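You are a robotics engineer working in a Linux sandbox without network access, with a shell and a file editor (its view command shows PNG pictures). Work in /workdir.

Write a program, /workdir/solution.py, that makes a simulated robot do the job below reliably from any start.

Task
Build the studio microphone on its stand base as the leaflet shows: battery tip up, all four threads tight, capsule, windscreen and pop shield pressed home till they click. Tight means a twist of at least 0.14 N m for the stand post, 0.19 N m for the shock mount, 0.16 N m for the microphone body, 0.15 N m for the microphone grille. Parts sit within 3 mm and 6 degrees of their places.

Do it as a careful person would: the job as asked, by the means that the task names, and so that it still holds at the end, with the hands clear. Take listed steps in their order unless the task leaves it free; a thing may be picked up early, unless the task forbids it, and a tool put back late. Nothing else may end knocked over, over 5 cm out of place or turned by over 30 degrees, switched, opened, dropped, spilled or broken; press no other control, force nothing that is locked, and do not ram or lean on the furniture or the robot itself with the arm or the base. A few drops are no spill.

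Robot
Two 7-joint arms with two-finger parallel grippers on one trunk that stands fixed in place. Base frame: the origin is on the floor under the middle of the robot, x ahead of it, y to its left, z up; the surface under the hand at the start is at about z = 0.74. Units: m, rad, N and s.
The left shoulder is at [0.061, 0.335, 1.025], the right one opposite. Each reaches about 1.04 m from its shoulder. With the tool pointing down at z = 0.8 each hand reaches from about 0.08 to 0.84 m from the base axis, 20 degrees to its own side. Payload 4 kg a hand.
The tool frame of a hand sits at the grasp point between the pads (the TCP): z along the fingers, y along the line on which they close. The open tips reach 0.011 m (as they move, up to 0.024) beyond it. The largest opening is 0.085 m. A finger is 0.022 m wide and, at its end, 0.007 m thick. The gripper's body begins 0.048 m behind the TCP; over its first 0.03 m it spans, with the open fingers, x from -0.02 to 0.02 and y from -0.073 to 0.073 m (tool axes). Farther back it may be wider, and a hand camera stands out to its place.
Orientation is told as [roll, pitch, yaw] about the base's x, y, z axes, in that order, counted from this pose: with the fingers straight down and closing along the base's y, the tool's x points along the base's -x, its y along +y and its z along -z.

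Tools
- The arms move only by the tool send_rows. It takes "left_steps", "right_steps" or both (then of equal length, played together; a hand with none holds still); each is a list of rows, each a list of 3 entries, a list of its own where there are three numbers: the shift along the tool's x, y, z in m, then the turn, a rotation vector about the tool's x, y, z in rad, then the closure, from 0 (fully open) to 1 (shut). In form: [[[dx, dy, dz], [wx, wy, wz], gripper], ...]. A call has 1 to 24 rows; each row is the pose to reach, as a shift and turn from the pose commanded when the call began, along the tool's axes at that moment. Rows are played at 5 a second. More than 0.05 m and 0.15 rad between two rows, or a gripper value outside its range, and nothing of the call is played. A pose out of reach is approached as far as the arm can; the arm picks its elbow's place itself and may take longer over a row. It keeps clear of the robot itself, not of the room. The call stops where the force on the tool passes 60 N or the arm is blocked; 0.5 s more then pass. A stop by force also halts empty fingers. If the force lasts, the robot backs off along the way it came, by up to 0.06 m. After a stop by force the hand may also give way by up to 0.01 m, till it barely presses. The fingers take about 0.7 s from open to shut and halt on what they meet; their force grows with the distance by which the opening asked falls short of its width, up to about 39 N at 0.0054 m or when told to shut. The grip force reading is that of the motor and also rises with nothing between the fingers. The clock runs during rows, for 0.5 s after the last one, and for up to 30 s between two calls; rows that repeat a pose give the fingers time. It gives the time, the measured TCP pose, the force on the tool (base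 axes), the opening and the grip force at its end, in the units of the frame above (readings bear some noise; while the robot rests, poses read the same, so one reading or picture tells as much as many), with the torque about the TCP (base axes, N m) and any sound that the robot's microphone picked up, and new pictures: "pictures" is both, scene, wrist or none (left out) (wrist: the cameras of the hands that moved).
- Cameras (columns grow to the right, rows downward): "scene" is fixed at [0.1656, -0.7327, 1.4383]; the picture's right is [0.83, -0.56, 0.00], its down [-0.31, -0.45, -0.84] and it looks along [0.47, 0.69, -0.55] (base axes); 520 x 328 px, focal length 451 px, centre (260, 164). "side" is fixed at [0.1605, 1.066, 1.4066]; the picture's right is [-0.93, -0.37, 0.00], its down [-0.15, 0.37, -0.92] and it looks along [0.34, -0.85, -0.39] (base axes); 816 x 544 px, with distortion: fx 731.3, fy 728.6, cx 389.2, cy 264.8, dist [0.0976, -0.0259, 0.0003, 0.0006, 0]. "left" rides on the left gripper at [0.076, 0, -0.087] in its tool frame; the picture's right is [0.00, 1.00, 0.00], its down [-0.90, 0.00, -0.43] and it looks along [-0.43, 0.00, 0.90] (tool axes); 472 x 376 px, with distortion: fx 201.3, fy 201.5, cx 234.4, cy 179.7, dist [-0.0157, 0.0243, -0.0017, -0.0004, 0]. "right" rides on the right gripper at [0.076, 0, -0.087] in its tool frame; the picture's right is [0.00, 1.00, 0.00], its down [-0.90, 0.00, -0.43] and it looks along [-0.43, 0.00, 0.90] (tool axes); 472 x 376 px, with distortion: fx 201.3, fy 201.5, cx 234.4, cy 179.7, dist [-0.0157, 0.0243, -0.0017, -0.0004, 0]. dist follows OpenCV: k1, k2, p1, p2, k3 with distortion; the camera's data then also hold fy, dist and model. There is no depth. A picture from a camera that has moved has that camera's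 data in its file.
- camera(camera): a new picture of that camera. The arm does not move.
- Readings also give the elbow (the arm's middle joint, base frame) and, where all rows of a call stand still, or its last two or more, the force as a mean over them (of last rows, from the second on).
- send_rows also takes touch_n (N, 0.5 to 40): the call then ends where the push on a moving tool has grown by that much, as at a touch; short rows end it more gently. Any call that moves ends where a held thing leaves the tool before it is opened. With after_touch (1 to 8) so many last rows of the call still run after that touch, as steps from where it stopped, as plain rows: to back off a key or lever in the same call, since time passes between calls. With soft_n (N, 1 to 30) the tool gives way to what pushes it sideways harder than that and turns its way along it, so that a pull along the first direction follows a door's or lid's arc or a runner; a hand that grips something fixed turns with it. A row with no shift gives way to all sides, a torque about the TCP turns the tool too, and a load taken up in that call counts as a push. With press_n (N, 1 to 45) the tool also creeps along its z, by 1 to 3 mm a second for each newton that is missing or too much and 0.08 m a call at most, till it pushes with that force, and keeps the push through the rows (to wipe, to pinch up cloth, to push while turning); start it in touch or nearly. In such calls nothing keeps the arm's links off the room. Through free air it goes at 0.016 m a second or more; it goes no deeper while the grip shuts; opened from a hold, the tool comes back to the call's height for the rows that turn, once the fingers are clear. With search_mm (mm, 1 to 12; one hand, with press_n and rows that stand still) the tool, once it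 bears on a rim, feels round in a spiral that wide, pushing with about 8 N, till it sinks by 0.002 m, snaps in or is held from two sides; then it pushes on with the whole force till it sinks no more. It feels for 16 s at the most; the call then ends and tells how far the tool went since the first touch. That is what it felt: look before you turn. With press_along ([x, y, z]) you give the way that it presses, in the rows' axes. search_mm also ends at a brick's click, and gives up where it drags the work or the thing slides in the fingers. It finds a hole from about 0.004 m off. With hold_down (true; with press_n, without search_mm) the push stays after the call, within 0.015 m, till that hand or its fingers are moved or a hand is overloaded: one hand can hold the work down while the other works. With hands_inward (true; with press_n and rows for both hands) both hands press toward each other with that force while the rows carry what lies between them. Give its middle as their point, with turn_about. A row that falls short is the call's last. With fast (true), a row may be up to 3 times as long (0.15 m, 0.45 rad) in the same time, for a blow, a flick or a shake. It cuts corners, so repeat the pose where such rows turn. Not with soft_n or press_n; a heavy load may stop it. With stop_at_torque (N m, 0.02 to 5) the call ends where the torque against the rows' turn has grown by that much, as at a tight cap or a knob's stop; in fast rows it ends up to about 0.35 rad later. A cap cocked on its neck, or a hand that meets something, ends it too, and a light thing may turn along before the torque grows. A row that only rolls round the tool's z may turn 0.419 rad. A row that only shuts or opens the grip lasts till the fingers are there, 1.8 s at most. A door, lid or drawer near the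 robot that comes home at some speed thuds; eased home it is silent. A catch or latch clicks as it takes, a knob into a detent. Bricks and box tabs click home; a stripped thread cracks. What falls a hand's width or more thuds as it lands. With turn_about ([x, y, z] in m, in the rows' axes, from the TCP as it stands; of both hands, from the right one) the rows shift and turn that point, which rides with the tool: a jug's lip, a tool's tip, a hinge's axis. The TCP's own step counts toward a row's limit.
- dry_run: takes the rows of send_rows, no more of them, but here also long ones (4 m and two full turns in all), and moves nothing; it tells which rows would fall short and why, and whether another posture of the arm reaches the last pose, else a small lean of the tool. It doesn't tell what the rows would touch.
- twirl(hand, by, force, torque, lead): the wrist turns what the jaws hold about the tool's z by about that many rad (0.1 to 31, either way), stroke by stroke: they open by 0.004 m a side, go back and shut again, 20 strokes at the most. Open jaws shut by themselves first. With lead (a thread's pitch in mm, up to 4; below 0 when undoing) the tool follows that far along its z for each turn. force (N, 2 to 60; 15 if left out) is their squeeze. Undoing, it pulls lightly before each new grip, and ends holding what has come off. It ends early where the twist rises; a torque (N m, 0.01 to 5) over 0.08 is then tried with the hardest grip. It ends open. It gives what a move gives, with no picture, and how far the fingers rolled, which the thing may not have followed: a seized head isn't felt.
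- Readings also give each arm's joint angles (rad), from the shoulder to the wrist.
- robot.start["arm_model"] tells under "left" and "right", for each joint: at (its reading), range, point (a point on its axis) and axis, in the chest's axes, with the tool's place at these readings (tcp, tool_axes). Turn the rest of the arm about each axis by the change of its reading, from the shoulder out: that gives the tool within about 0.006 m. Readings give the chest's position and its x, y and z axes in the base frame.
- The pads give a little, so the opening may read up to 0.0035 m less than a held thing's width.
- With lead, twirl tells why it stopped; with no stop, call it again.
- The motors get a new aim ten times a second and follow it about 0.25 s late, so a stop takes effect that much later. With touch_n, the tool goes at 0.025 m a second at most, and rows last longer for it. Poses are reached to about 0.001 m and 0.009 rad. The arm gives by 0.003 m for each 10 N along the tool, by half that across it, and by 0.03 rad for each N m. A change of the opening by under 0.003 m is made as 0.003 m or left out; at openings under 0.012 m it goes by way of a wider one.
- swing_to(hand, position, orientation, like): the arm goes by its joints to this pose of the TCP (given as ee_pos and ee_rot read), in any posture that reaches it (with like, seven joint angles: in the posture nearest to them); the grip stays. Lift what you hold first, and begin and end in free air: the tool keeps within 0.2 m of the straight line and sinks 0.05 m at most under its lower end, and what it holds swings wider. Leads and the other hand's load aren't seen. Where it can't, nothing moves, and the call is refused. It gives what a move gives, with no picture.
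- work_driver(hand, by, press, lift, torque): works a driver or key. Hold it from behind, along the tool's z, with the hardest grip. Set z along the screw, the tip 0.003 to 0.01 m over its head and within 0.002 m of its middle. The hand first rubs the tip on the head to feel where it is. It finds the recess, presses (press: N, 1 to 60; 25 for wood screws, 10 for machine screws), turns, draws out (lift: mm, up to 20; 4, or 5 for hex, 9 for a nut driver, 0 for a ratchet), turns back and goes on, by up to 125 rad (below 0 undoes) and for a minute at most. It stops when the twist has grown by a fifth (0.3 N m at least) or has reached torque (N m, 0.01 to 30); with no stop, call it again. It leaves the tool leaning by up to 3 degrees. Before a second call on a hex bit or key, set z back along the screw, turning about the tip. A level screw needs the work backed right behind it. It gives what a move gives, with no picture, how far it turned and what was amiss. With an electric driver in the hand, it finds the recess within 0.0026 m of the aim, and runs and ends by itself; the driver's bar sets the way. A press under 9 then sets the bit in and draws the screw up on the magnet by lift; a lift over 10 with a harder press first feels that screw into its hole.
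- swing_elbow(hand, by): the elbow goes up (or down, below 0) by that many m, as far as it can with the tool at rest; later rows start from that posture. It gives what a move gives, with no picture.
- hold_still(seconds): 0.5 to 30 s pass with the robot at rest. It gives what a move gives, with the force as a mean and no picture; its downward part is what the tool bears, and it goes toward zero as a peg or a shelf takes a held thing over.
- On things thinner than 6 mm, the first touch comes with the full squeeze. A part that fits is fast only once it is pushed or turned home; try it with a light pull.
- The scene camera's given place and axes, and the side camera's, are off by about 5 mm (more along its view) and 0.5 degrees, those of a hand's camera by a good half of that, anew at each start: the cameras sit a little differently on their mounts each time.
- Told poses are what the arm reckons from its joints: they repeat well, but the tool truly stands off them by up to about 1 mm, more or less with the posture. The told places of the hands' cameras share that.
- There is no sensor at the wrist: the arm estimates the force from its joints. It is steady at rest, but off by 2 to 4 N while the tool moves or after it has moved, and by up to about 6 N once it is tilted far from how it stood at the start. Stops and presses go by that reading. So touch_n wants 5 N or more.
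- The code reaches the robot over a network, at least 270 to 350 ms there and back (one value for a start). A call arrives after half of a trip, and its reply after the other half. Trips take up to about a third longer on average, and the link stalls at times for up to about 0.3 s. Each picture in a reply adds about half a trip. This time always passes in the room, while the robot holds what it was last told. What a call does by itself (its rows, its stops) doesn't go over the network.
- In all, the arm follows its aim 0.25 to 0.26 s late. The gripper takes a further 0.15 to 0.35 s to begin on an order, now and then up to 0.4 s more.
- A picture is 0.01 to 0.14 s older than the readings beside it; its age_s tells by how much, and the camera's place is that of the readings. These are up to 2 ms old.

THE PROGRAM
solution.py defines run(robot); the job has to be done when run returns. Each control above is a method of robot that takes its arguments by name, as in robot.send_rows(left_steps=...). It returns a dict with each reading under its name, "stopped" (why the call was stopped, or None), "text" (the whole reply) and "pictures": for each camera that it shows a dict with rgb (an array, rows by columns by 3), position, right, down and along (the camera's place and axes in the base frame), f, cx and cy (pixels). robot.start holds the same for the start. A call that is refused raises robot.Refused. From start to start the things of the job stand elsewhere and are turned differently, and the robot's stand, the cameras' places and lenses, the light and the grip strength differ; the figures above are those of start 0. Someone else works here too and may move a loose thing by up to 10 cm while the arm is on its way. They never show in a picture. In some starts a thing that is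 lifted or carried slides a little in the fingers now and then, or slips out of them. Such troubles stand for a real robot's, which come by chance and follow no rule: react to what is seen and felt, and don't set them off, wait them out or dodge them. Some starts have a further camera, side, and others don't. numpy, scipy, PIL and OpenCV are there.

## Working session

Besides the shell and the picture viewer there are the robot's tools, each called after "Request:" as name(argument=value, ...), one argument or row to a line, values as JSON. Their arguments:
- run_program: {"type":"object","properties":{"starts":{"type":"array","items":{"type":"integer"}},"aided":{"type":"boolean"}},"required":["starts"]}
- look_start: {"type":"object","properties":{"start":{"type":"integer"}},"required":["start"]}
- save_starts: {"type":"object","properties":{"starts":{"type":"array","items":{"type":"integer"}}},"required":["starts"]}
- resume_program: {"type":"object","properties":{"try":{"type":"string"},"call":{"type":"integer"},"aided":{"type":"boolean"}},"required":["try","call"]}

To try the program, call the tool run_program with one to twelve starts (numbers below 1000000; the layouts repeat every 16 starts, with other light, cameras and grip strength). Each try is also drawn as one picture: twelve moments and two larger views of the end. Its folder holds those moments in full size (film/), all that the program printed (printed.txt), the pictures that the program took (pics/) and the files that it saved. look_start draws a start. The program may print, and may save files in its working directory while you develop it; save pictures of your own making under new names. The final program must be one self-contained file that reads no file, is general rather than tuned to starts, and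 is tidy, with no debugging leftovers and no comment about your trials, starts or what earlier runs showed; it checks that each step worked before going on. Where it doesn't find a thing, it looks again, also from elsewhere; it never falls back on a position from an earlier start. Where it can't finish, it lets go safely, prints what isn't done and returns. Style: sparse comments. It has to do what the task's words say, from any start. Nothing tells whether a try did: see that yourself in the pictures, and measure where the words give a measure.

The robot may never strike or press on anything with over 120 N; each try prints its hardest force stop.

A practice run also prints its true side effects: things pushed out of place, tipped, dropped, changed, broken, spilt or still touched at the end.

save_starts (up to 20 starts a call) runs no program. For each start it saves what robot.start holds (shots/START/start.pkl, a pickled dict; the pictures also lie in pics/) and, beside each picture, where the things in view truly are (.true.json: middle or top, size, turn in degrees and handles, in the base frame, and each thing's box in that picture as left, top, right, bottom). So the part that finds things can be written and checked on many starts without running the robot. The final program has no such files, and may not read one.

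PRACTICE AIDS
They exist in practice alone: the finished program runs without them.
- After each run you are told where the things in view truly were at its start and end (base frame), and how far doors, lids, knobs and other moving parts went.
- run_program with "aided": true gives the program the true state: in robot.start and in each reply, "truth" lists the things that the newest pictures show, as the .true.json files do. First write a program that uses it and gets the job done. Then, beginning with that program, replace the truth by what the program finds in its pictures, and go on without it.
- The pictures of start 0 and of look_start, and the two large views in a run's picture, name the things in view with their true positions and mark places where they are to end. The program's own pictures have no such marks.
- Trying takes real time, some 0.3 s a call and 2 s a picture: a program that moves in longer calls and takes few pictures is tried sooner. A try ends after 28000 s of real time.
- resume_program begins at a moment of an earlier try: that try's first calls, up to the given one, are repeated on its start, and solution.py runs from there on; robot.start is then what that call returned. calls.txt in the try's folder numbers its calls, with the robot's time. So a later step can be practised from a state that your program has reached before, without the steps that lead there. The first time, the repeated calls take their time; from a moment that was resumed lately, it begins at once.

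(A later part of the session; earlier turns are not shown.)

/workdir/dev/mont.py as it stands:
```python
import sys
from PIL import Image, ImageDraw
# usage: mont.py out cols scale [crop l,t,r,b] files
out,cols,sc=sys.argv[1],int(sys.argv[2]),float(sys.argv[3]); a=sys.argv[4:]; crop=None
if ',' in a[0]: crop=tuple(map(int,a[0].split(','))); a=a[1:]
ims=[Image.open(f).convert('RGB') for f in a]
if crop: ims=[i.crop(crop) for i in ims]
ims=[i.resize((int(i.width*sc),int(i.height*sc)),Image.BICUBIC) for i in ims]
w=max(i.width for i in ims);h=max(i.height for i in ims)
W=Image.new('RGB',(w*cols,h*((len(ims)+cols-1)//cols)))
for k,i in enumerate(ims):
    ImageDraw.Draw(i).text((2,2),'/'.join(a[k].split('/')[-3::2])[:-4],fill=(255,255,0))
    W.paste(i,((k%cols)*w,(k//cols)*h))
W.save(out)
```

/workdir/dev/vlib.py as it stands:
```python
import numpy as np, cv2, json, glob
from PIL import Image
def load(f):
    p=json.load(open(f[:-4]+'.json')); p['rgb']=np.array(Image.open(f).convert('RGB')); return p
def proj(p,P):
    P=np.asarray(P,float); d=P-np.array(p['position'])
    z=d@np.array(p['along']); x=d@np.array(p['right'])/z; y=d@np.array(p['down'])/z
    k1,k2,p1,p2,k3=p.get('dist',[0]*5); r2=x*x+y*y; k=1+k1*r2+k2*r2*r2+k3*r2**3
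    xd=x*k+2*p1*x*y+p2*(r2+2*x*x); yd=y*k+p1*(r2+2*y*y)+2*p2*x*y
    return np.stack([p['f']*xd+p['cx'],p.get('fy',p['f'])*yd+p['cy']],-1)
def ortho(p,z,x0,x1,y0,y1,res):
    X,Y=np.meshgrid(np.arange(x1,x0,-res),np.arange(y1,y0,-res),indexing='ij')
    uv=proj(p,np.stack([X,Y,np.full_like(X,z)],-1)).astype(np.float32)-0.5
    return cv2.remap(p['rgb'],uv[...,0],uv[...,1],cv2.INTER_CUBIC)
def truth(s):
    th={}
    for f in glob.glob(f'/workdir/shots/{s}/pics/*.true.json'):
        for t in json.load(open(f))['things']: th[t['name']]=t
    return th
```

View /tmp/m0.png

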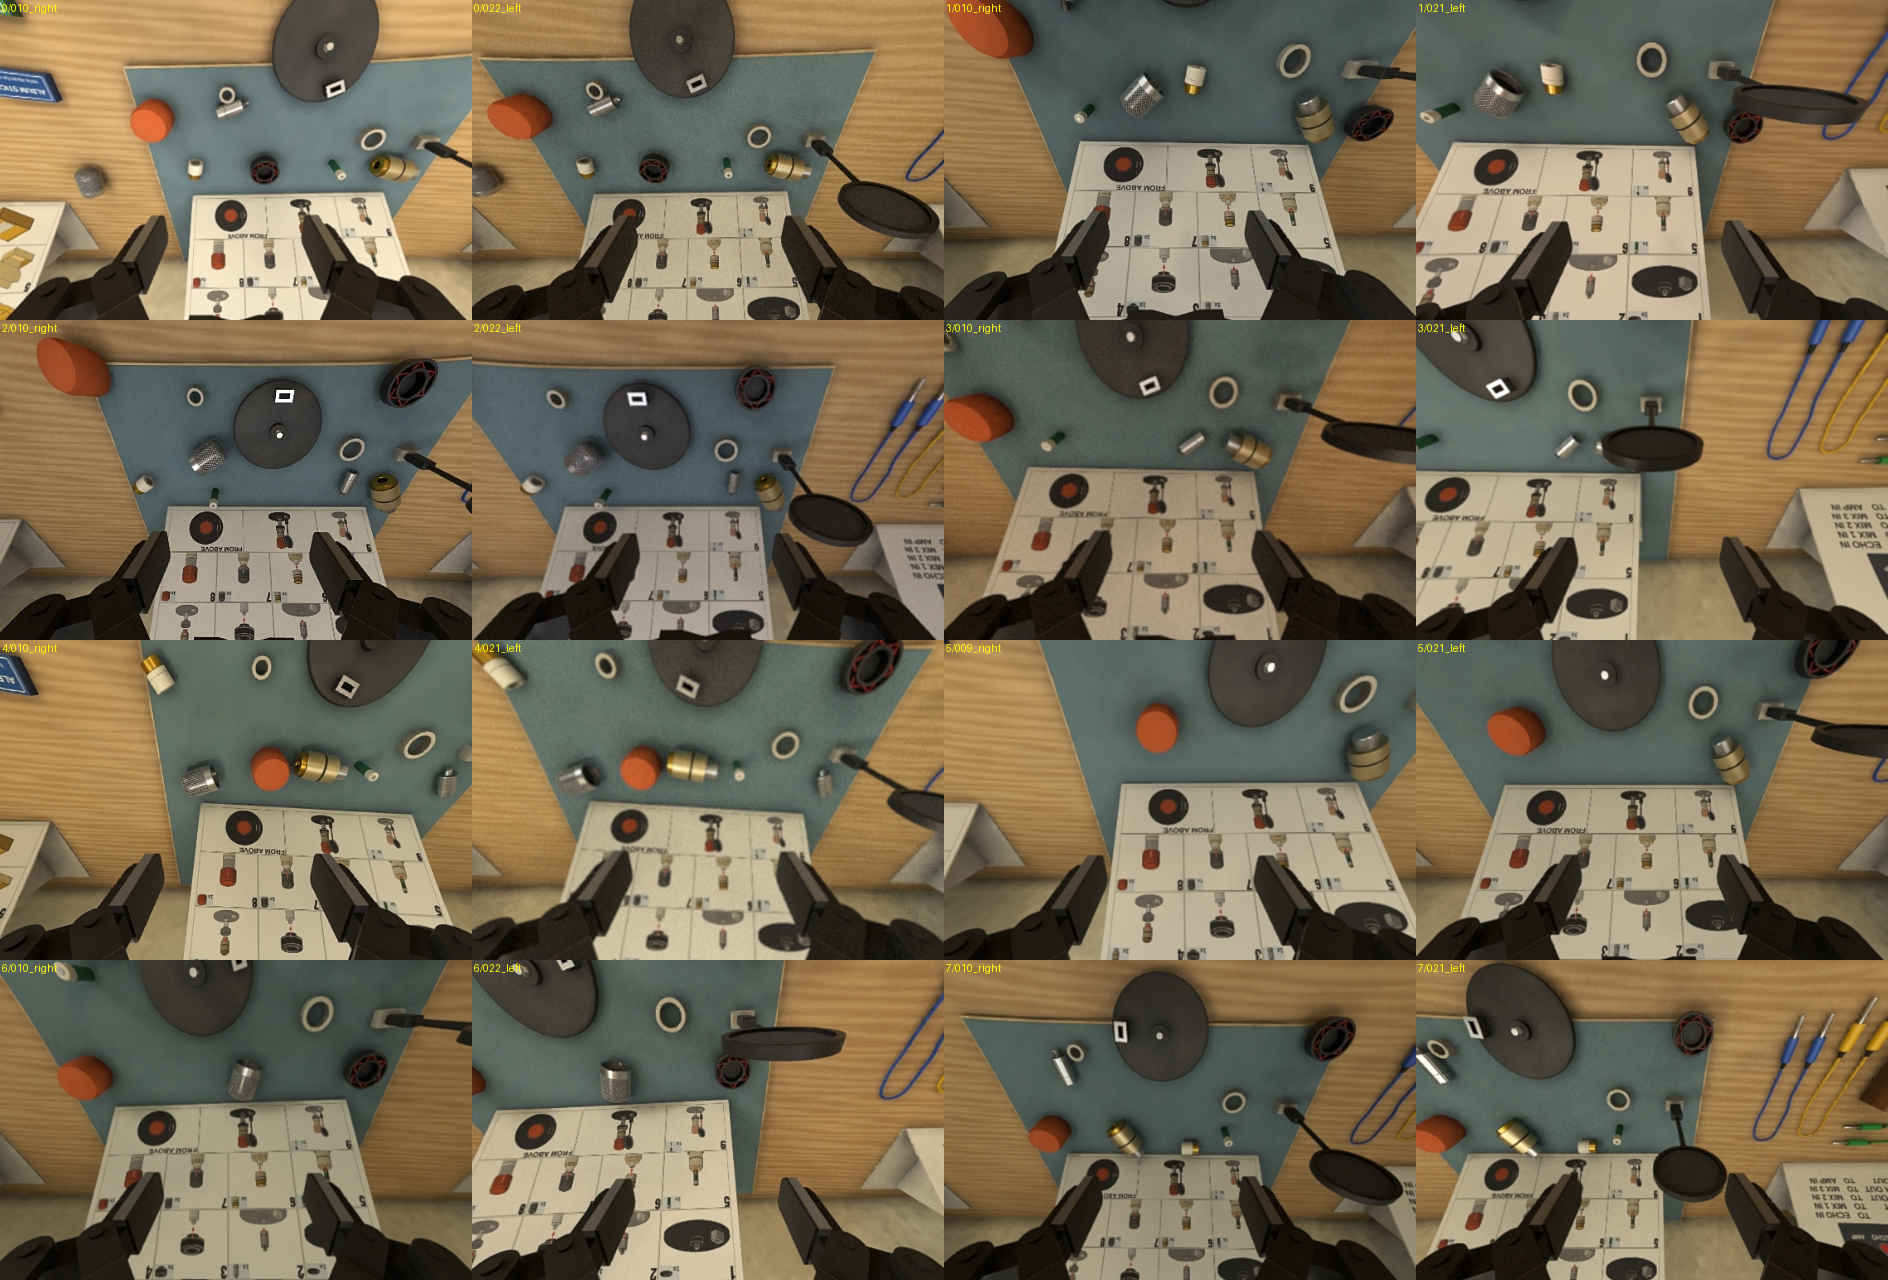

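View /tmp/m1.png

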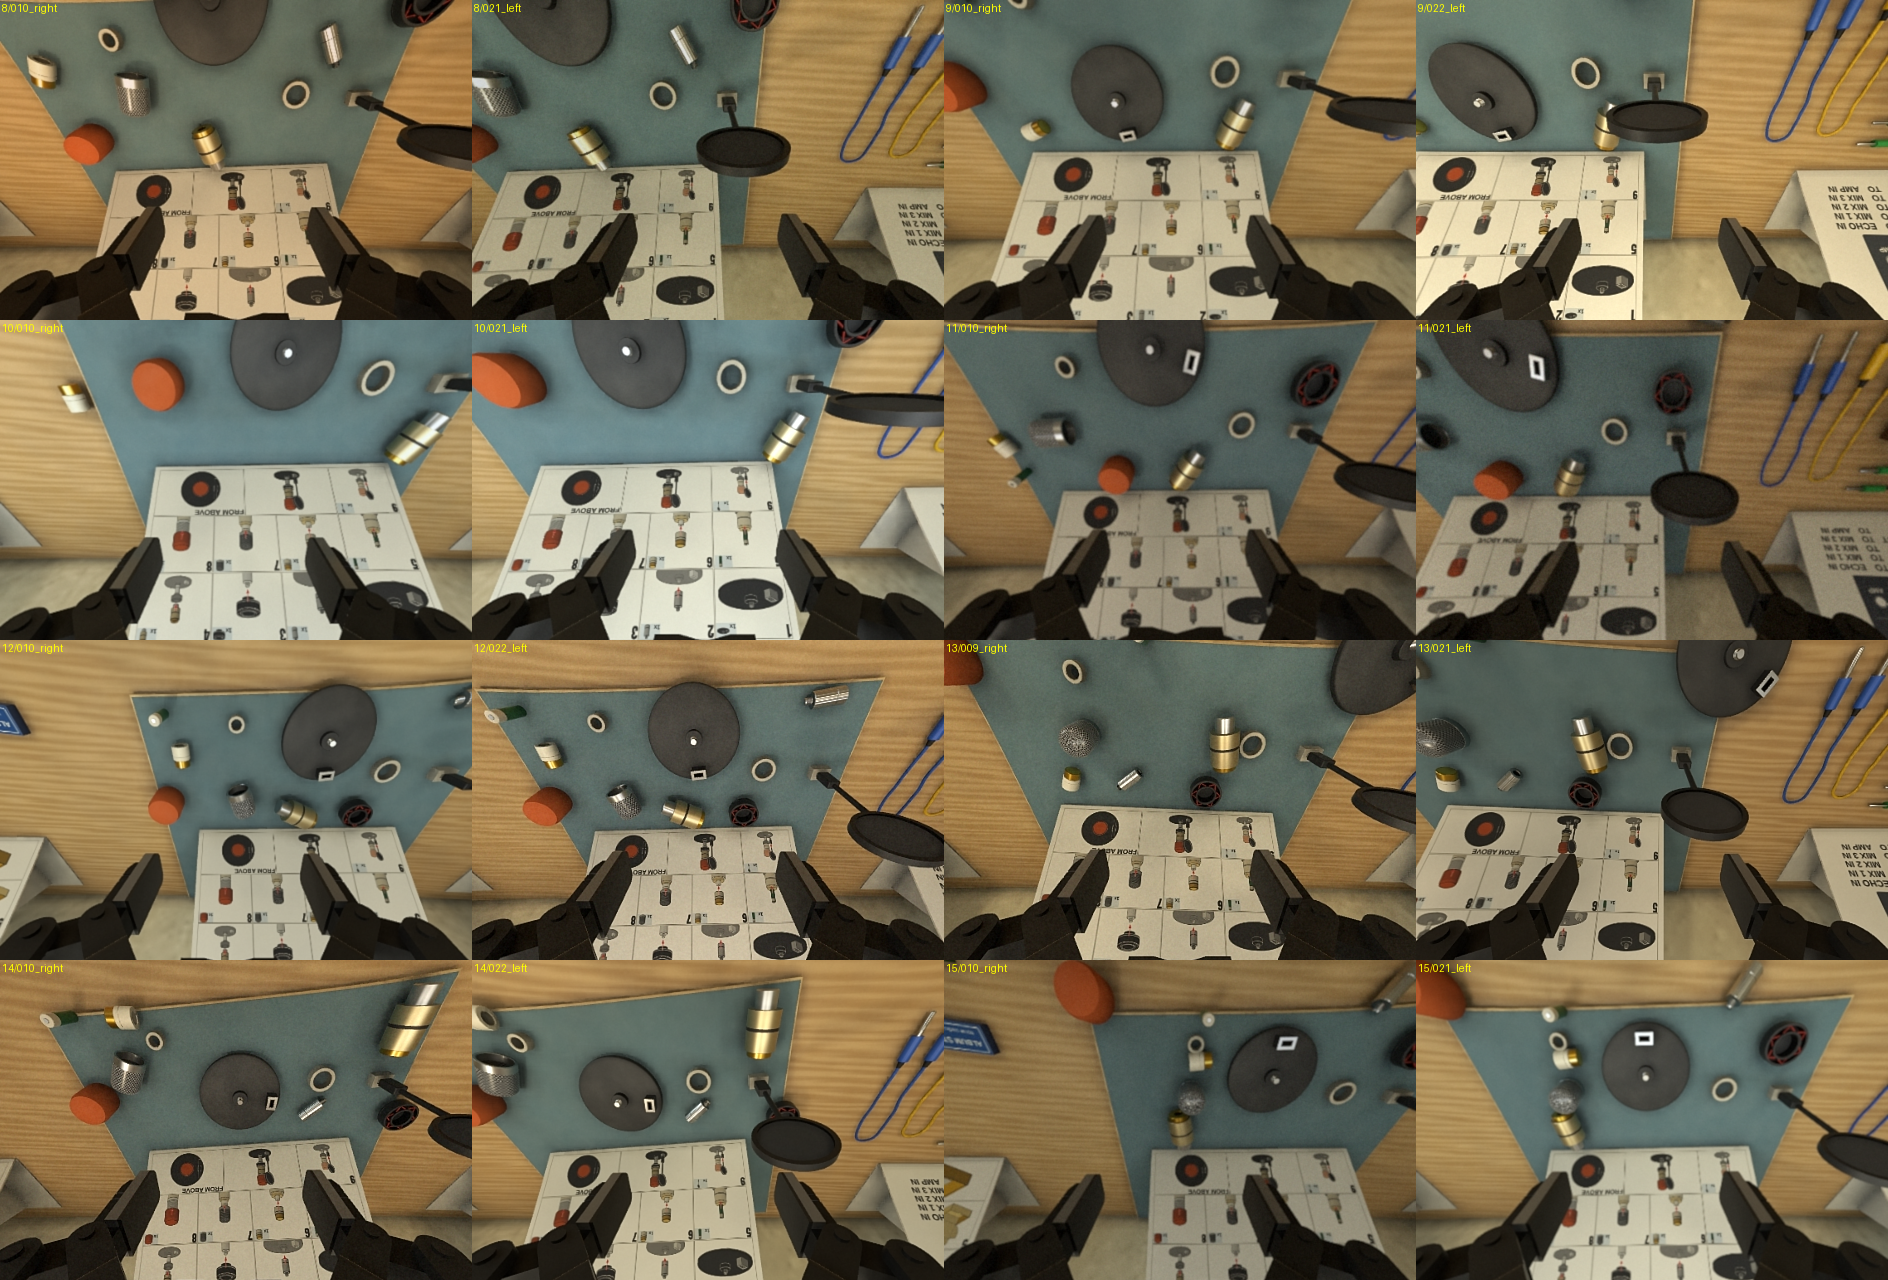

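```bash
cd /workdir
for d in runs/00[3-9]* runs/01[0-7]*; do echo $d $(ls $d/pics | grep png | grep -v '^000' | grep -E 'left|right' | sed 's/.png//' | tr '\n' ' '); done
```

```text
runs/003_start0 004_left 009_right 014_right 019_right 024_right 029_right
runs/004_start0 015_right 028_right
runs/005_start10 008_right 022_right 032_right
runs/006_start10 057_left 059_left 061_left 065_left 069_left 072_left 075_left 077_right
runs/007_start10
runs/008_start10
runs/009_start10
runs/010_start10 115_right
runs/011_start10 135_right
runs/012_start10 136_right
runs/013_start10 136_right 153_right 164_left 186_right 189_right 195_right
runs/014_start10 136_right 158_left 186_right 189_right 195_right
runs/015_start10 206_right
runs/016_start10 206_right 215_right 244_right 253_right
runs/017_start10 317_right 320_right
```

```bash
cd /workdir && python dev/mont.py /tmp/m.png 4 1.3 60,20,410,290 runs/003_start0/pics/0{04_left,09_right,14_right,19_right,24_right,29_right}.png runs/005_start10/pics/0{08,22,32}_right.png runs/010_start10/pics/115_right.png runs/014_start10/pics/{136_right,158_left,186_right}.png runs/016_start10/pics/{215,253}_right.png runs/017_start10/pics/320_right.png
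```

```text
(no output)
```

View /tmp/m.png

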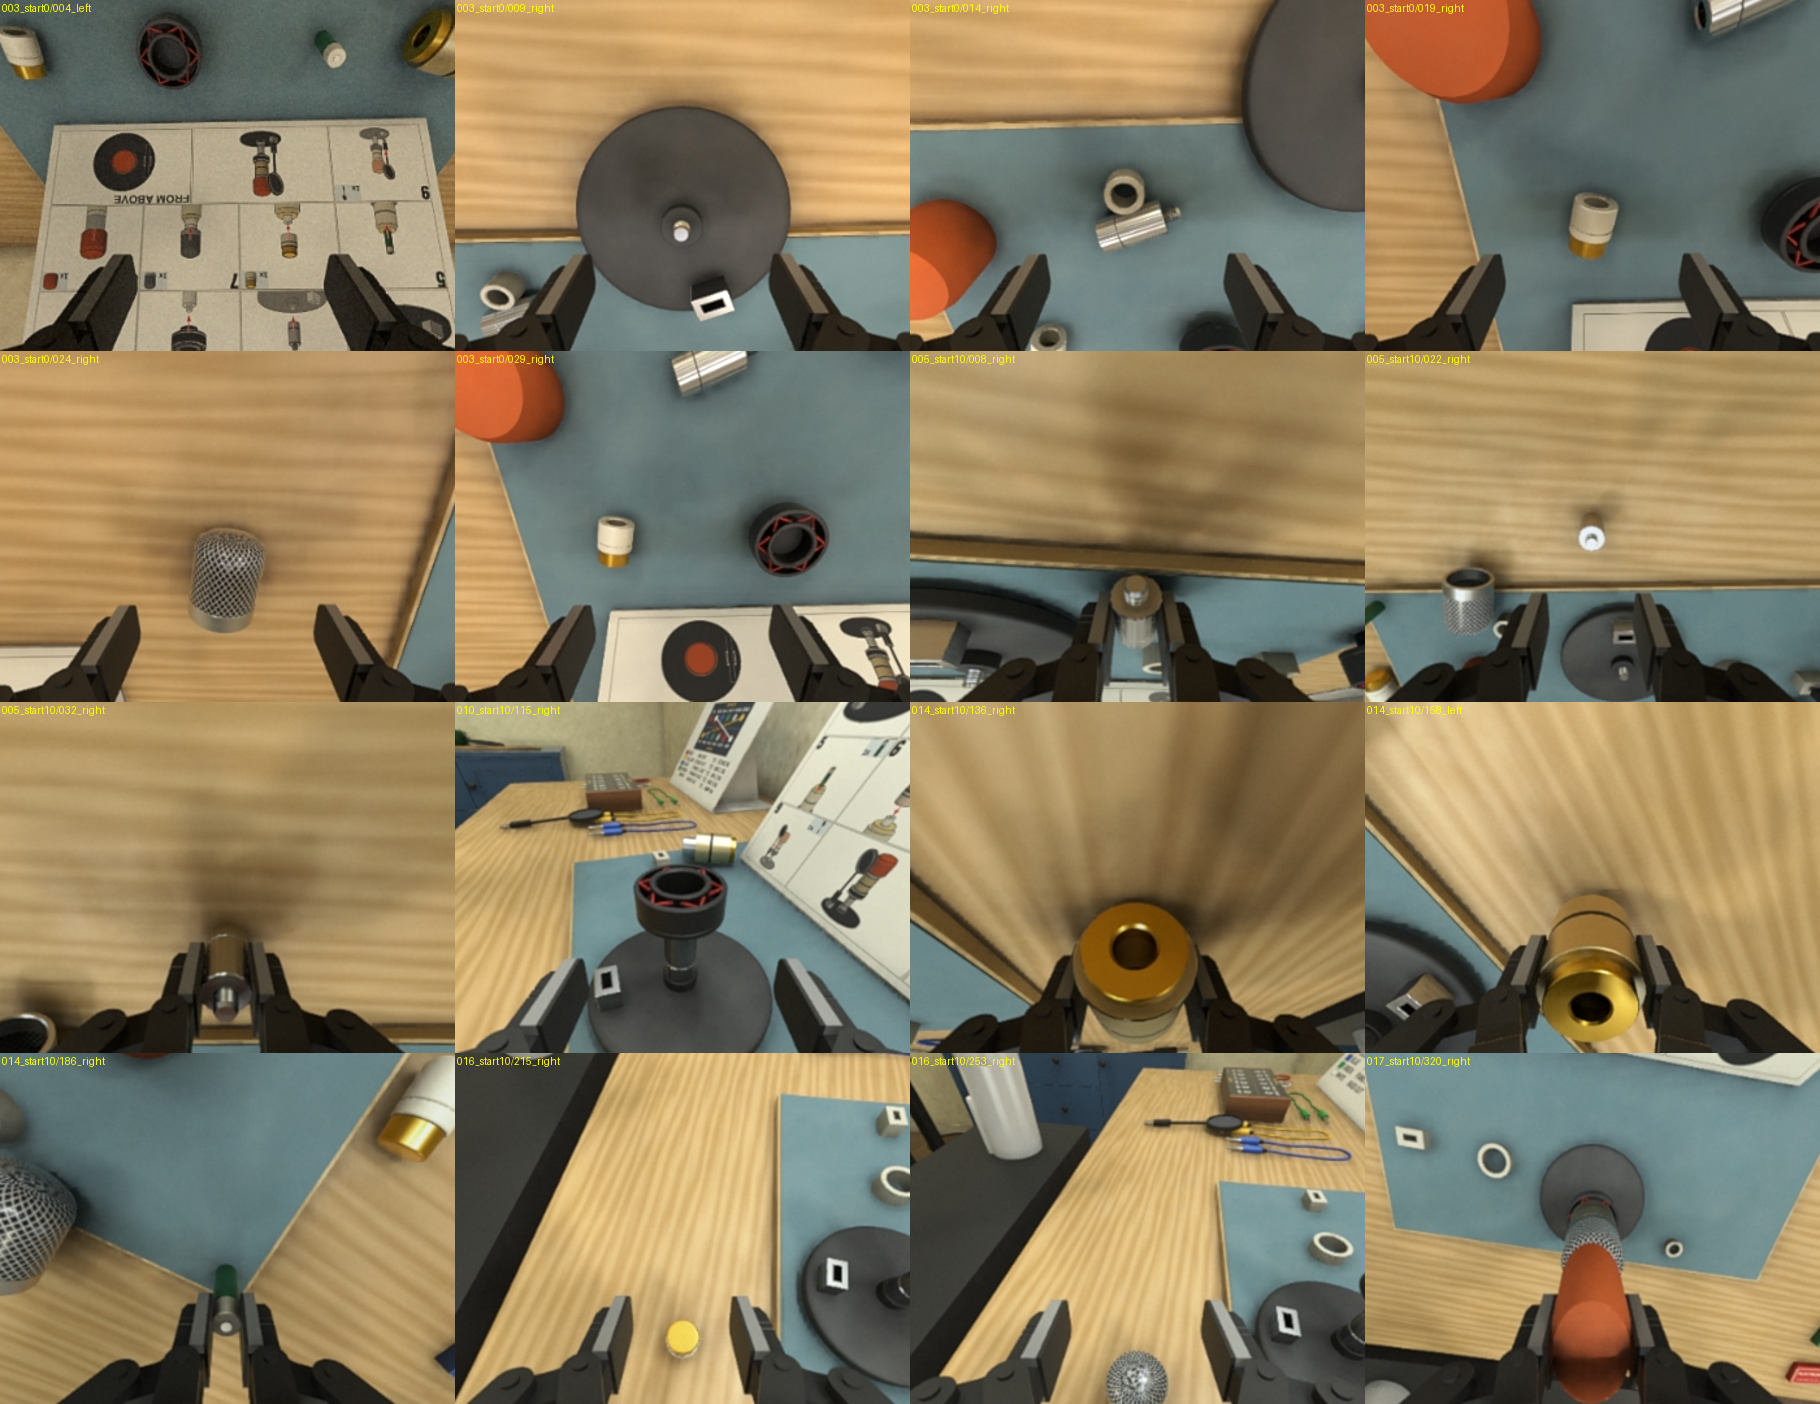

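```bash
mkdir -p /workdir/src && cd /workdir && cat > dev/board0.py <<'E'
import sys; sys.path.insert(0,'dev')
from vlib import *
from scipy.optimize import minimize
import pickle
def pics(s): return [load(f) for f in sorted(glob.glob(f'surv/{s}/pics/*.png')) if '/000' not in f]
mask=np.ones((376,472),np.uint8); cv2.fillPoly(mask,[np.array([[0,290],[150,200],[180,200],[180,300],[290,300],[290,200],[325,200],[472,290],[472,376],[0,376]])],0)
def sample(p,P):
    uv=proj(p,P).astype(np.float32)-.5; d=(P-p['position'])@np.array(p['along']); r=np.linalg.norm(P-p['position'],axis=-1)
    im=cv2.remap(p['rgb'],uv[...,0],uv[...,1],cv2.INTER_LINEAR).astype(float); ok=cv2.remap(mask,uv[...,0],uv[...,1],cv2.INTER_NEAREST)>0
    im[~(ok&(d>.5*r))]=np.nan; return im
import warnings; warnings.simplefilter('ignore')
out=[];B={}
for s in range(16):
    ps=pics(s); X,Y=np.meshgrid(np.arange(.25,1,.003),np.arange(-.6,.6,.003),indexing='ij'); P=np.stack([X,Y,X*0+.752],-1)
    im=np.nanmedian([sample(p,P) for p in ps],0); c=np.log((im[...,2]+3)/(im[...,0]+3)); e=np.nan_to_num(np.where(c>.0,1,np.where(c<-.6,-1,0)))
    def f(v):
        u=(X-v[0])*np.cos(v[2])+(Y-v[1])*np.sin(v[2]); w=-(X-v[0])*np.sin(v[2])+(Y-v[1])*np.cos(v[2])
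        return -(e*np.clip(u/.004+.5,0,1)*np.clip((v[3]-abs(w))/.004+.5,0,1)*(u<.22)).sum()
    v0=np.array([np.percentile(X[e>0],5),np.median(Y[e>0]),0,.275]); r=minimize(f,v0,method='Nelder-Mead',options=dict(initial_simplex=np.r_[[v0],v0+np.diag([.02,.02,.05,.01])]))
    v=r.x; B[s]=v; t=truth(s)['pop shield']; d=np.array(t['centre'][:2])-v[:2]; c_,s_=np.cos(v[2]),np.sin(v[2])
    print(s,v.round(4),np.degrees(v[2]).round(1),'shield',round(d[0]*c_+d[1]*s_,4),round(-d[0]*s_+d[1]*c_,4),t['yaw'],t['tilt'])
    U,W=np.meshgrid(np.arange(.35,-.05,-.001),np.arange(.35,-.35,-.001),indexing='ij')
    out.append([np.nanmedian([sample(p,np.stack([v[0]+U*c_-W*s_,v[1]+U*s_+W*c_,U*0+z],-1)) for p in ps],0) for z in(.752,.766)])
pickle.dump(B,open('dev/B.pkl','wb'))
m=np.nanmedian(out,0); Image.fromarray(np.nan_to_num(np.vstack(m)).astype(np.uint8)).resize((1400,1600),Image.BICUBIC).save('/tmp/m.png')
E
python dev/board0.py
```

```text
0 [0.5951 0.0392 0.0143 0.2777] 0.8 shield 0.0951 0.2244 -89.0 2
1 [ 0.4733 -0.0483  0.0294  0.2755] 1.7 shield 0.1095 0.2292 -91.0 2
2 [ 0.582  -0.0118 -0.      0.2768] -0.0 shield 0.091 0.2248 -90.0 2
3 [ 0.4838 -0.1199  0.04    0.2457] 2.3 shield 0.1172 0.1974 -91.0 2
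4 [ 0.5257  0.087  -0.127   0.2762] -7.3 shield 0.0886 0.225 -93.0 2
5 [0.4594 0.0223 0.0345 0.2757] 2.0 shield 0.1195 0.2277 -90.0 2
6 [ 4.740e-01 -9.710e-02 -1.000e-04  2.761e-01] -0.0 shield 0.087 0.2271 -87.0 2
7 [ 0.5897 -0.1041 -0.0887  0.2789] -5.1 shield 0.0852 0.2316 -90.0 2
8 [ 0.516 -0.077 -0.     0.234] -0.0 shield 0.1 0.188 -87.0 2
9 [ 0.4838 -0.1471  0.0571  0.2756] 3.3 shield 0.1133 0.226 -90.0 2
10 [ 0.4686 -0.0239  0.1107  0.2907] 6.3 shield 0.1259 0.2243 -89.0 2
11 [ 0.525  -0.1058 -0.      0.2762] -0.0 shield 0.112 0.2258 -90.0 2
12 [ 5.611e-01  4.710e-02 -4.000e-04  2.760e-01] -0.0 shield 0.1148 0.231 -89.0 2
13 [ 0.528  -0.0957 -0.      0.2753] -0.0 shield 0.111 0.2267 -93.0 2
14 [ 0.5726 -0.0712  0.0907  0.2738] 5.2 shield 0.1015 0.228 -85.0 2
15 [ 0.5819  0.0768 -0.0291  0.2789] -1.7 shield 0.0894 0.2299 -89.0 2
```

View /tmp/m.png

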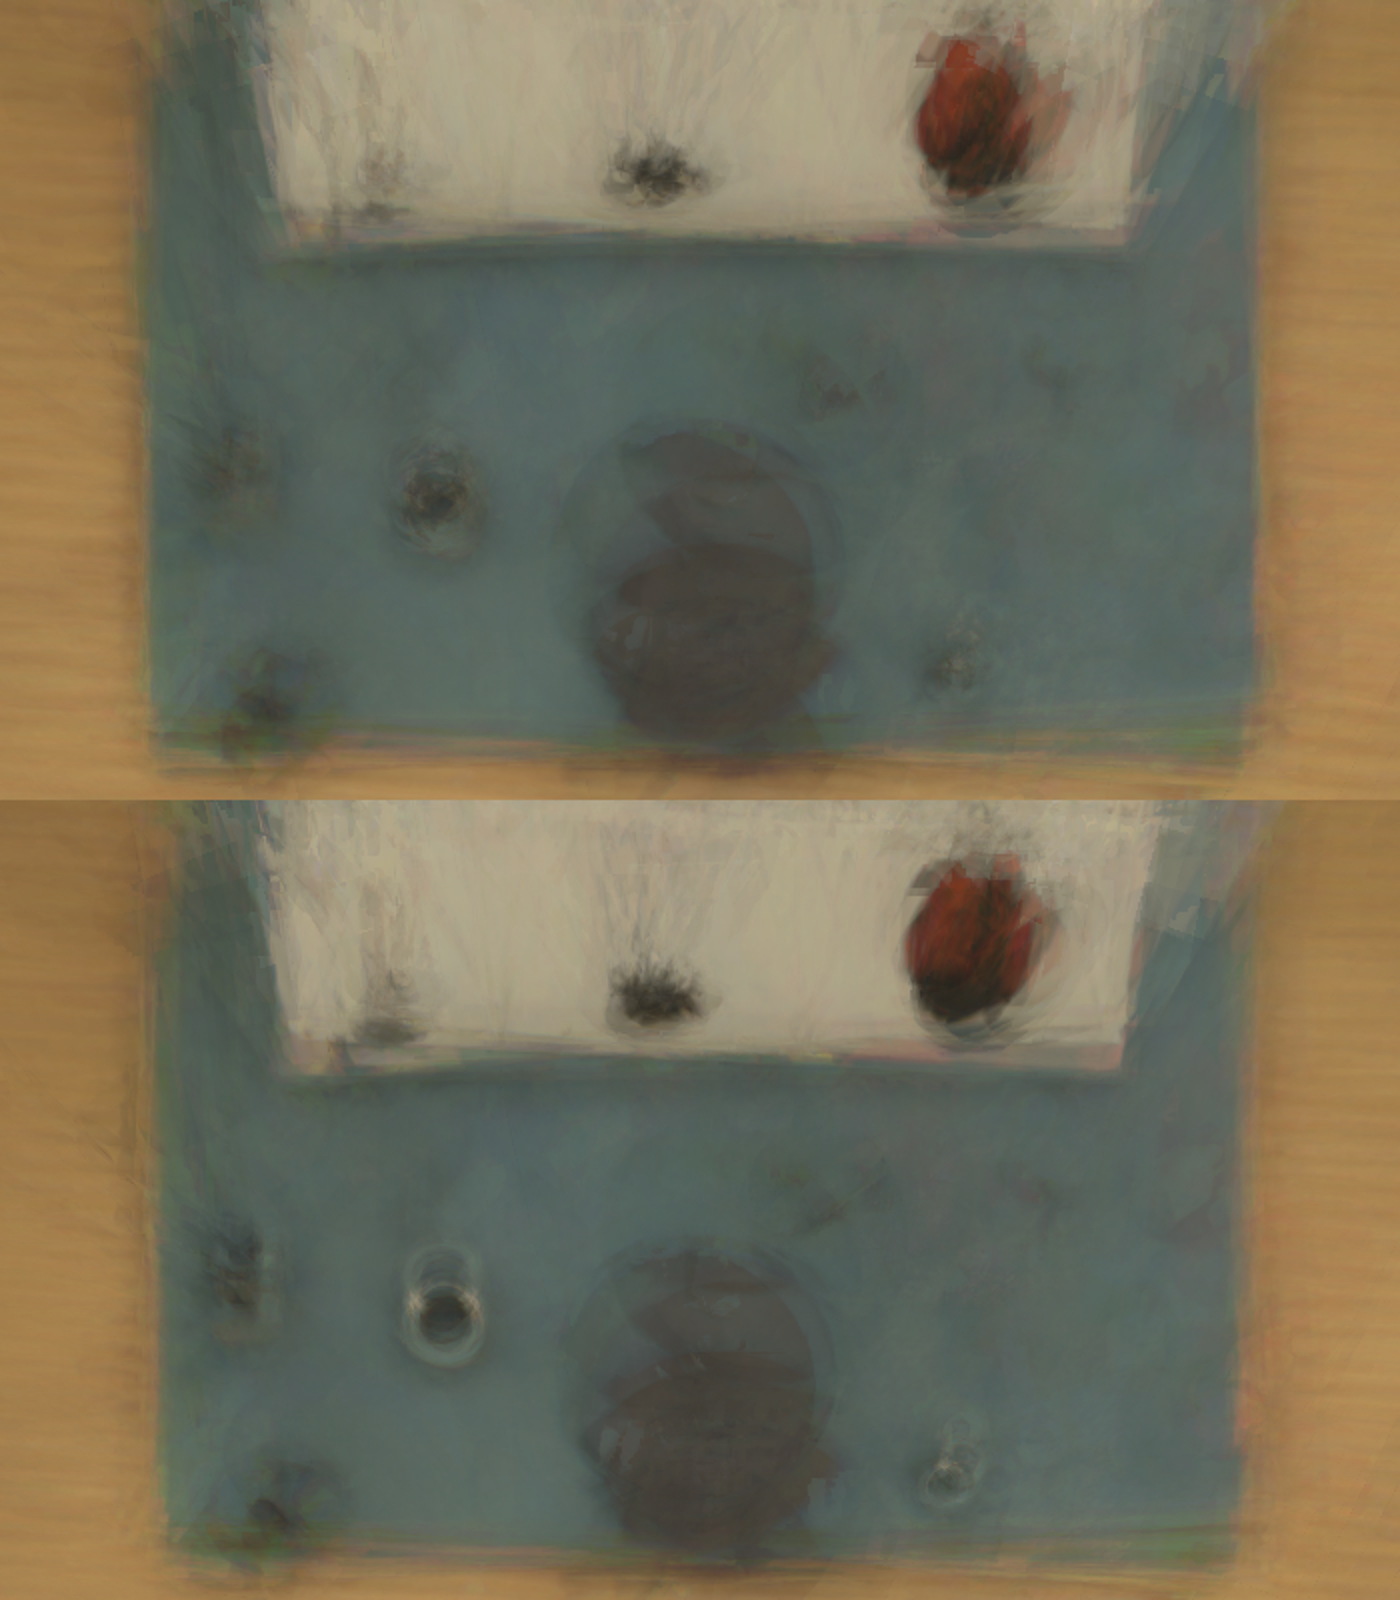

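```bash
cd /workdir && python - <<'E'
import re
s=open('dev/board0.py').read()
s=s.replace("e=np.nan_to_num(np.where(c>.0,1,np.where(c<-.6,-1,0)))","wd=np.nanmedian(c[X<.42]); e=np.nan_to_num(np.where(c>wd+.75,1,np.where(c<wd+.3,-1,0)))")
s=s.replace("r=minimize(f,v0,method='Nelder-Mead',options=dict(initial_simplex=np.r_[[v0],v0+np.diag([.02,.02,.05,.01])]))","r=min((minimize(f,v0+[0,0,a,0],method='Nelder-Mead',options=dict(initial_simplex=np.r_[[v0],v0+np.diag([.02,.02,.05,.01])]+[0,0,a,0])) for a in(-.07,.03)),key=lambda r:r.fun)")
s=s.replace("for z in(.752,.766)])","for z in(.764,)])")
s=s[:s.index('m=np.nanmedian(out')]+"""
o=[np.nan_to_num(a[0][70:370,50:650]).astype(np.uint8) for a in out]
im=np.vstack([np.hstack(o[i:i+3]+[o[0]*0]*(3-len(o[i:i+3]))) for i in range(0,16,3)]); Image.fromarray(im).save('/tmp/m.png')
"""
open('dev/board0.py','w').write(s)
E
python dev/board0.py
```

```text
0 [0.5963 0.0376 0.0189 0.2739] 1.1 shield 0.095 0.2257 -89.0 2
1 [ 0.4703 -0.0506  0.0454  0.2752] 2.6 shield 0.1162 0.2296 -91.0 2
2 [ 0.5794 -0.015   0.015   0.274 ] 0.9 shield 0.097 0.2266 -90.0 2
3 [ 0.4838 -0.1438  0.037   0.2701] 2.1 shield 0.1174 0.2216 -91.0 2
4 [ 0.5319  0.0805 -0.0778  0.275 ] -4.5 shield 0.0928 0.2264 -93.0 2
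5 [0.4574 0.0232 0.0244 0.2735] 1.4 shield 0.1192 0.2279 -90.0 2
6 [ 0.4796 -0.0971  0.0093  0.2748] 0.5 shield 0.0835 0.2263 -87.0 2
7 [ 0.5873 -0.1046 -0.0831  0.2778] -4.8 shield 0.0888 0.2317 -90.0 2
8 [ 0.5186 -0.1123 -0.028   0.2757] -1.6 shield 0.0911 0.2259 -87.0 2
9 [ 0.486 -0.141  0.     0.275] 0.0 shield 0.098 0.226 -90.0 2
10 [ 0.4689 -0.0273  0.0953  0.276 ] 5.5 shield 0.1225 0.2297 -89.0 2
11 [ 0.525  -0.1063  0.      0.2737] 0.0 shield 0.112 0.2263 -90.0 2
12 [0.5603 0.0462 0.0197 0.2751] 1.1 shield 0.1203 0.2295 -89.0 2
13 [ 0.5345 -0.0901 -0.0454  0.2759] -2.6 shield 0.0944 0.2256 -93.0 2
14 [ 0.574  -0.0717  0.0907  0.2734] 5.2 shield 0.1001 0.2286 -85.0 2
15 [ 5.85e-01  7.20e-02 -1.00e-04  2.75e-01] -0.0 shield 0.093 0.232 -89.0 2
```

View /tmp/m.png

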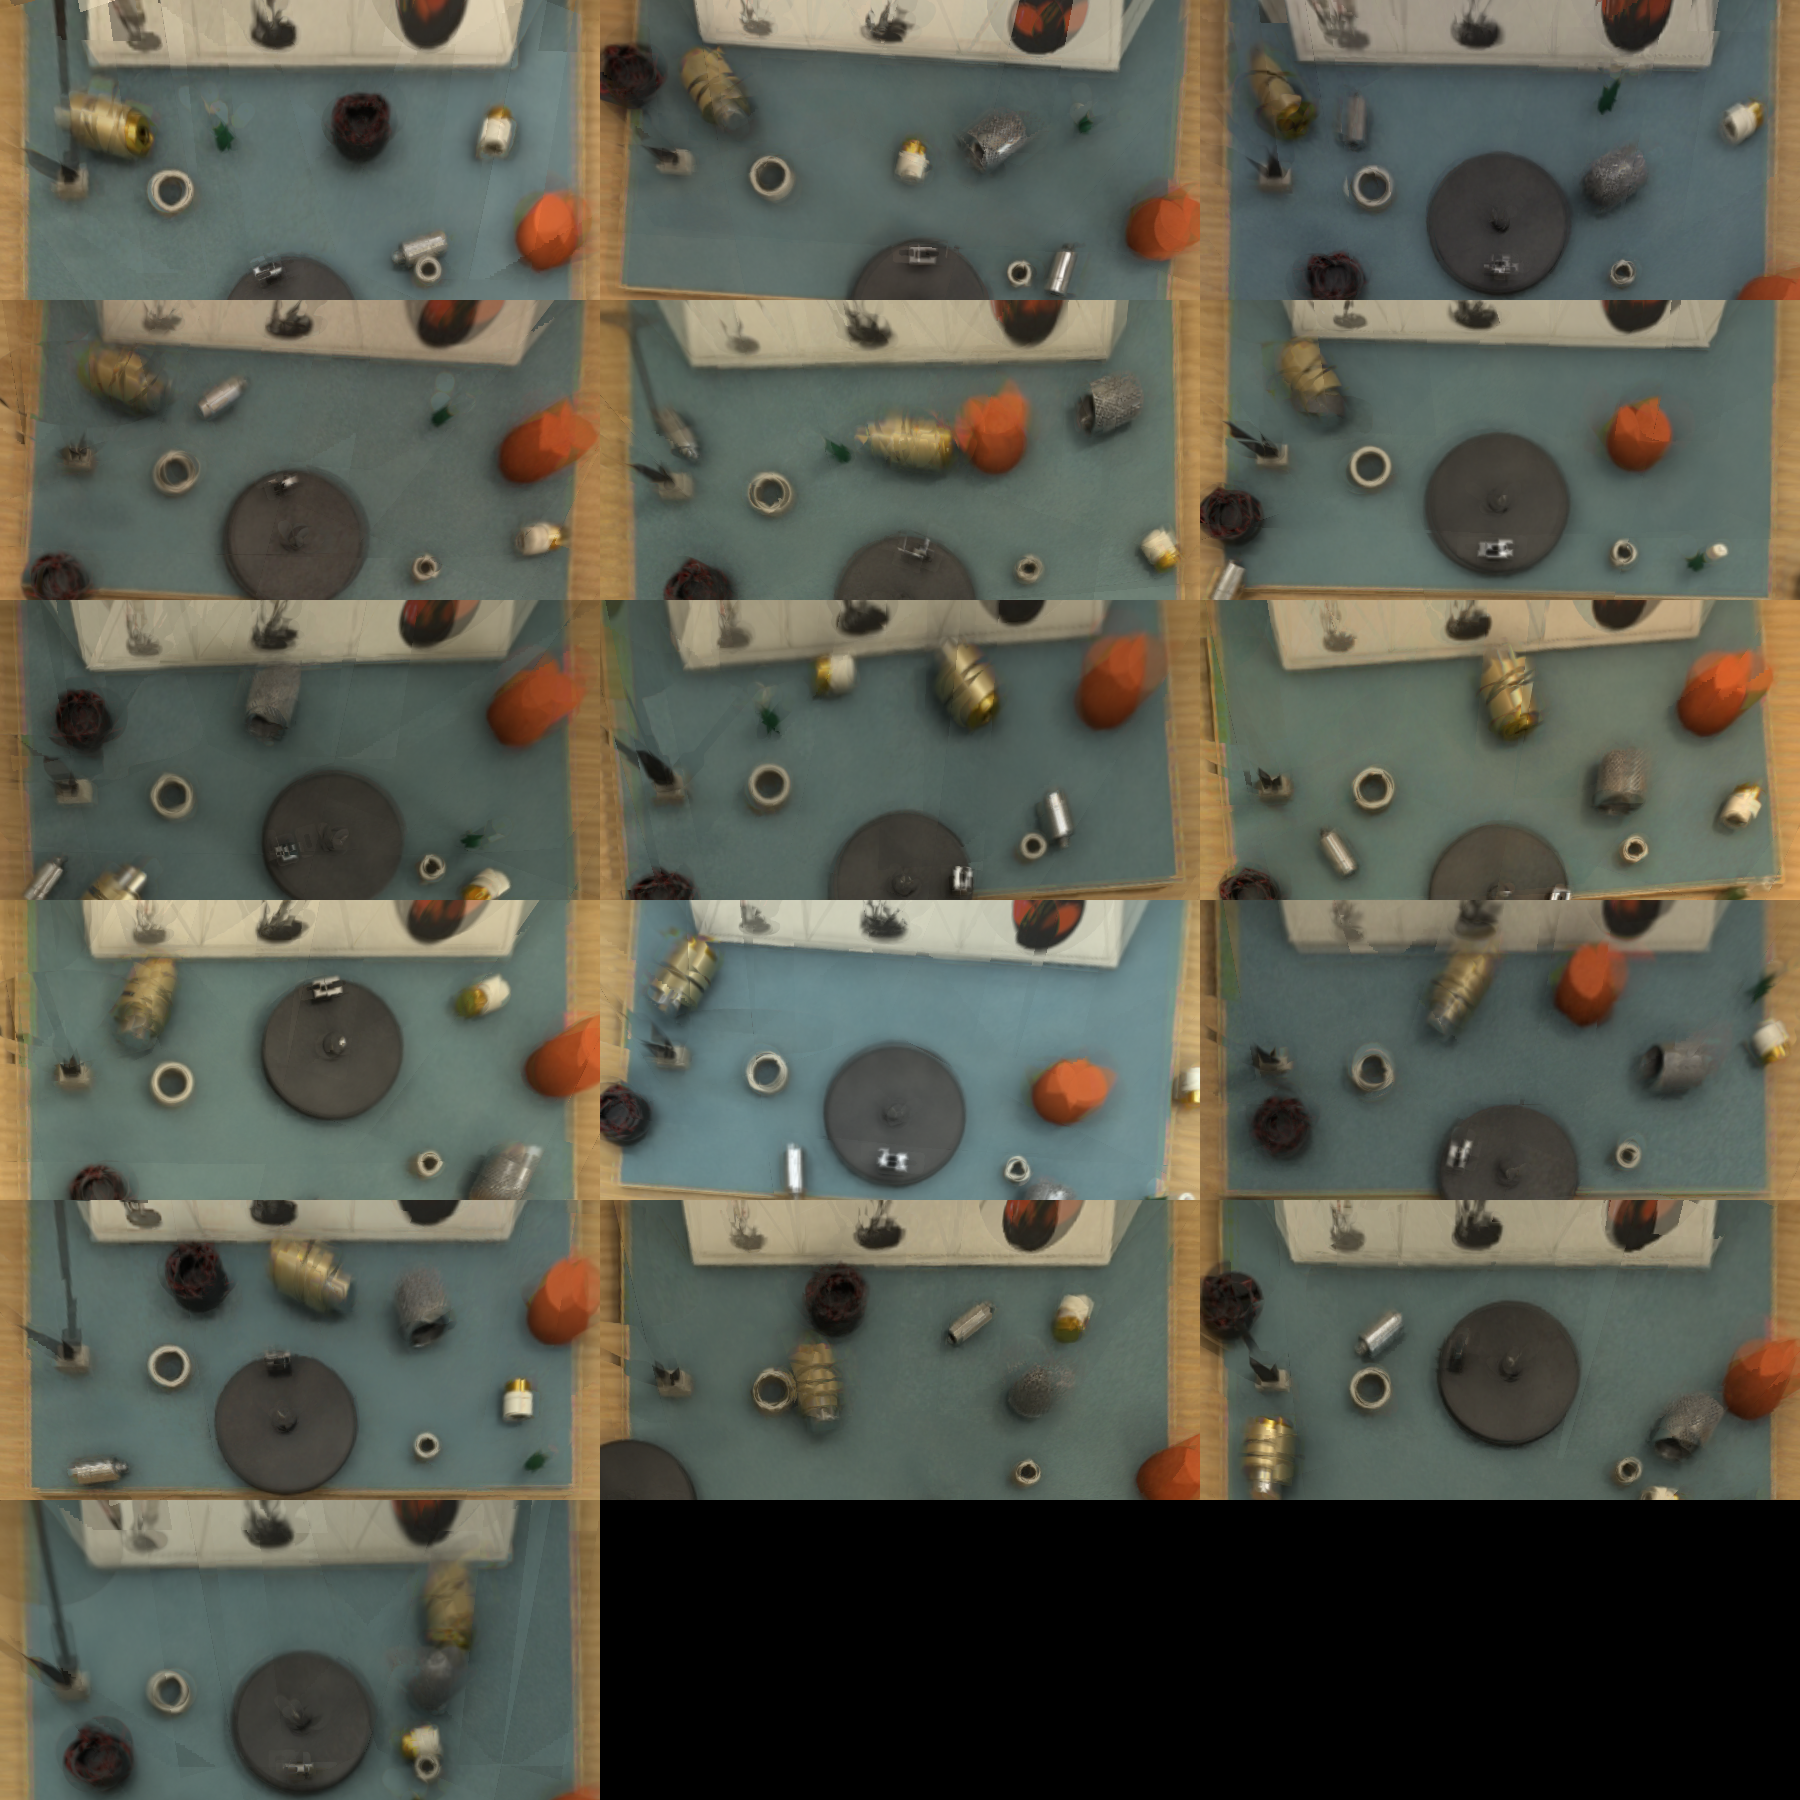

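```bash
cd /workdir && python - <<'E'
s=open('dev/board0.py').read()
s=s.replace("*(u<.22)","")
s=s.replace("for z in(.764,)])","for z in(.752,.766)])")
s=s[:s.index('o=[np.nan')]+"""
m=np.nanmedian(out,0); im=np.nan_to_num(np.vstack([a[70:370,50:650] for a in m])).astype(np.uint8); Image.fromarray(im).resize((1200,1200),Image.BICUBIC).save('/tmp/m.png')
"""
open('dev/board0.py','w').write(s)
E
python dev/board0.py
```

```text
0 [0.5696 0.0376 0.0154 0.2761] 0.9 shield 0.1209 0.2256 -89.0 2
1 [ 0.4487 -0.0428 -0.0269  0.2731] -1.5 shield 0.1212 0.2301 -91.0 2
2 [ 0.554  -0.0135  0.      0.2735] 0.0 shield 0.119 0.2265 -90.0 2
3 [ 0.4683 -0.1395 -0.0209  0.2718] -1.2 shield 0.1201 0.2241 -91.0 2
4 [ 0.5063  0.0805 -0.0649  0.2746] -3.7 shield 0.1212 0.2268 -93.0 2
5 [0.4509 0.0252 0.0044 0.2733] 0.3 shield 0.1211 0.2282 -90.0 2
6 [ 0.4528 -0.1009  0.0353  0.2748] 2.0 shield 0.1163 0.2269 -87.0 2
7 [ 0.5737 -0.1117 -0.0122  0.2765] -0.7 shield 0.1185 0.2322 -90.0 2
8 [ 0.5049 -0.1215  0.0515  0.2739] 3.0 shield 0.123 0.2265 -87.0 2
9 [ 0.467 -0.141  0.     0.275] 0.0 shield 0.117 0.226 -90.0 2
10 [ 0.4504 -0.0188  0.0251  0.2753] 1.4 shield 0.1243 0.2288 -89.0 2
11 [ 0.5163 -0.1069  0.0075  0.2738] 0.4 shield 0.1224 0.226 -90.0 2
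12 [0.5578 0.0461 0.022  0.2747] 1.3 shield 0.1233 0.2293 -89.0 2
13 [ 0.5065 -0.0873 -0.0532  0.2754] -3.0 shield 0.1207 0.225 -93.0 2
14 [ 0.5477 -0.0742  0.0898  0.2741] 5.1 shield 0.1263 0.2288 -85.0 2
15 [0.5589 0.0701 0.0212 0.2756] 1.2 shield 0.124 0.2313 -89.0 2
```

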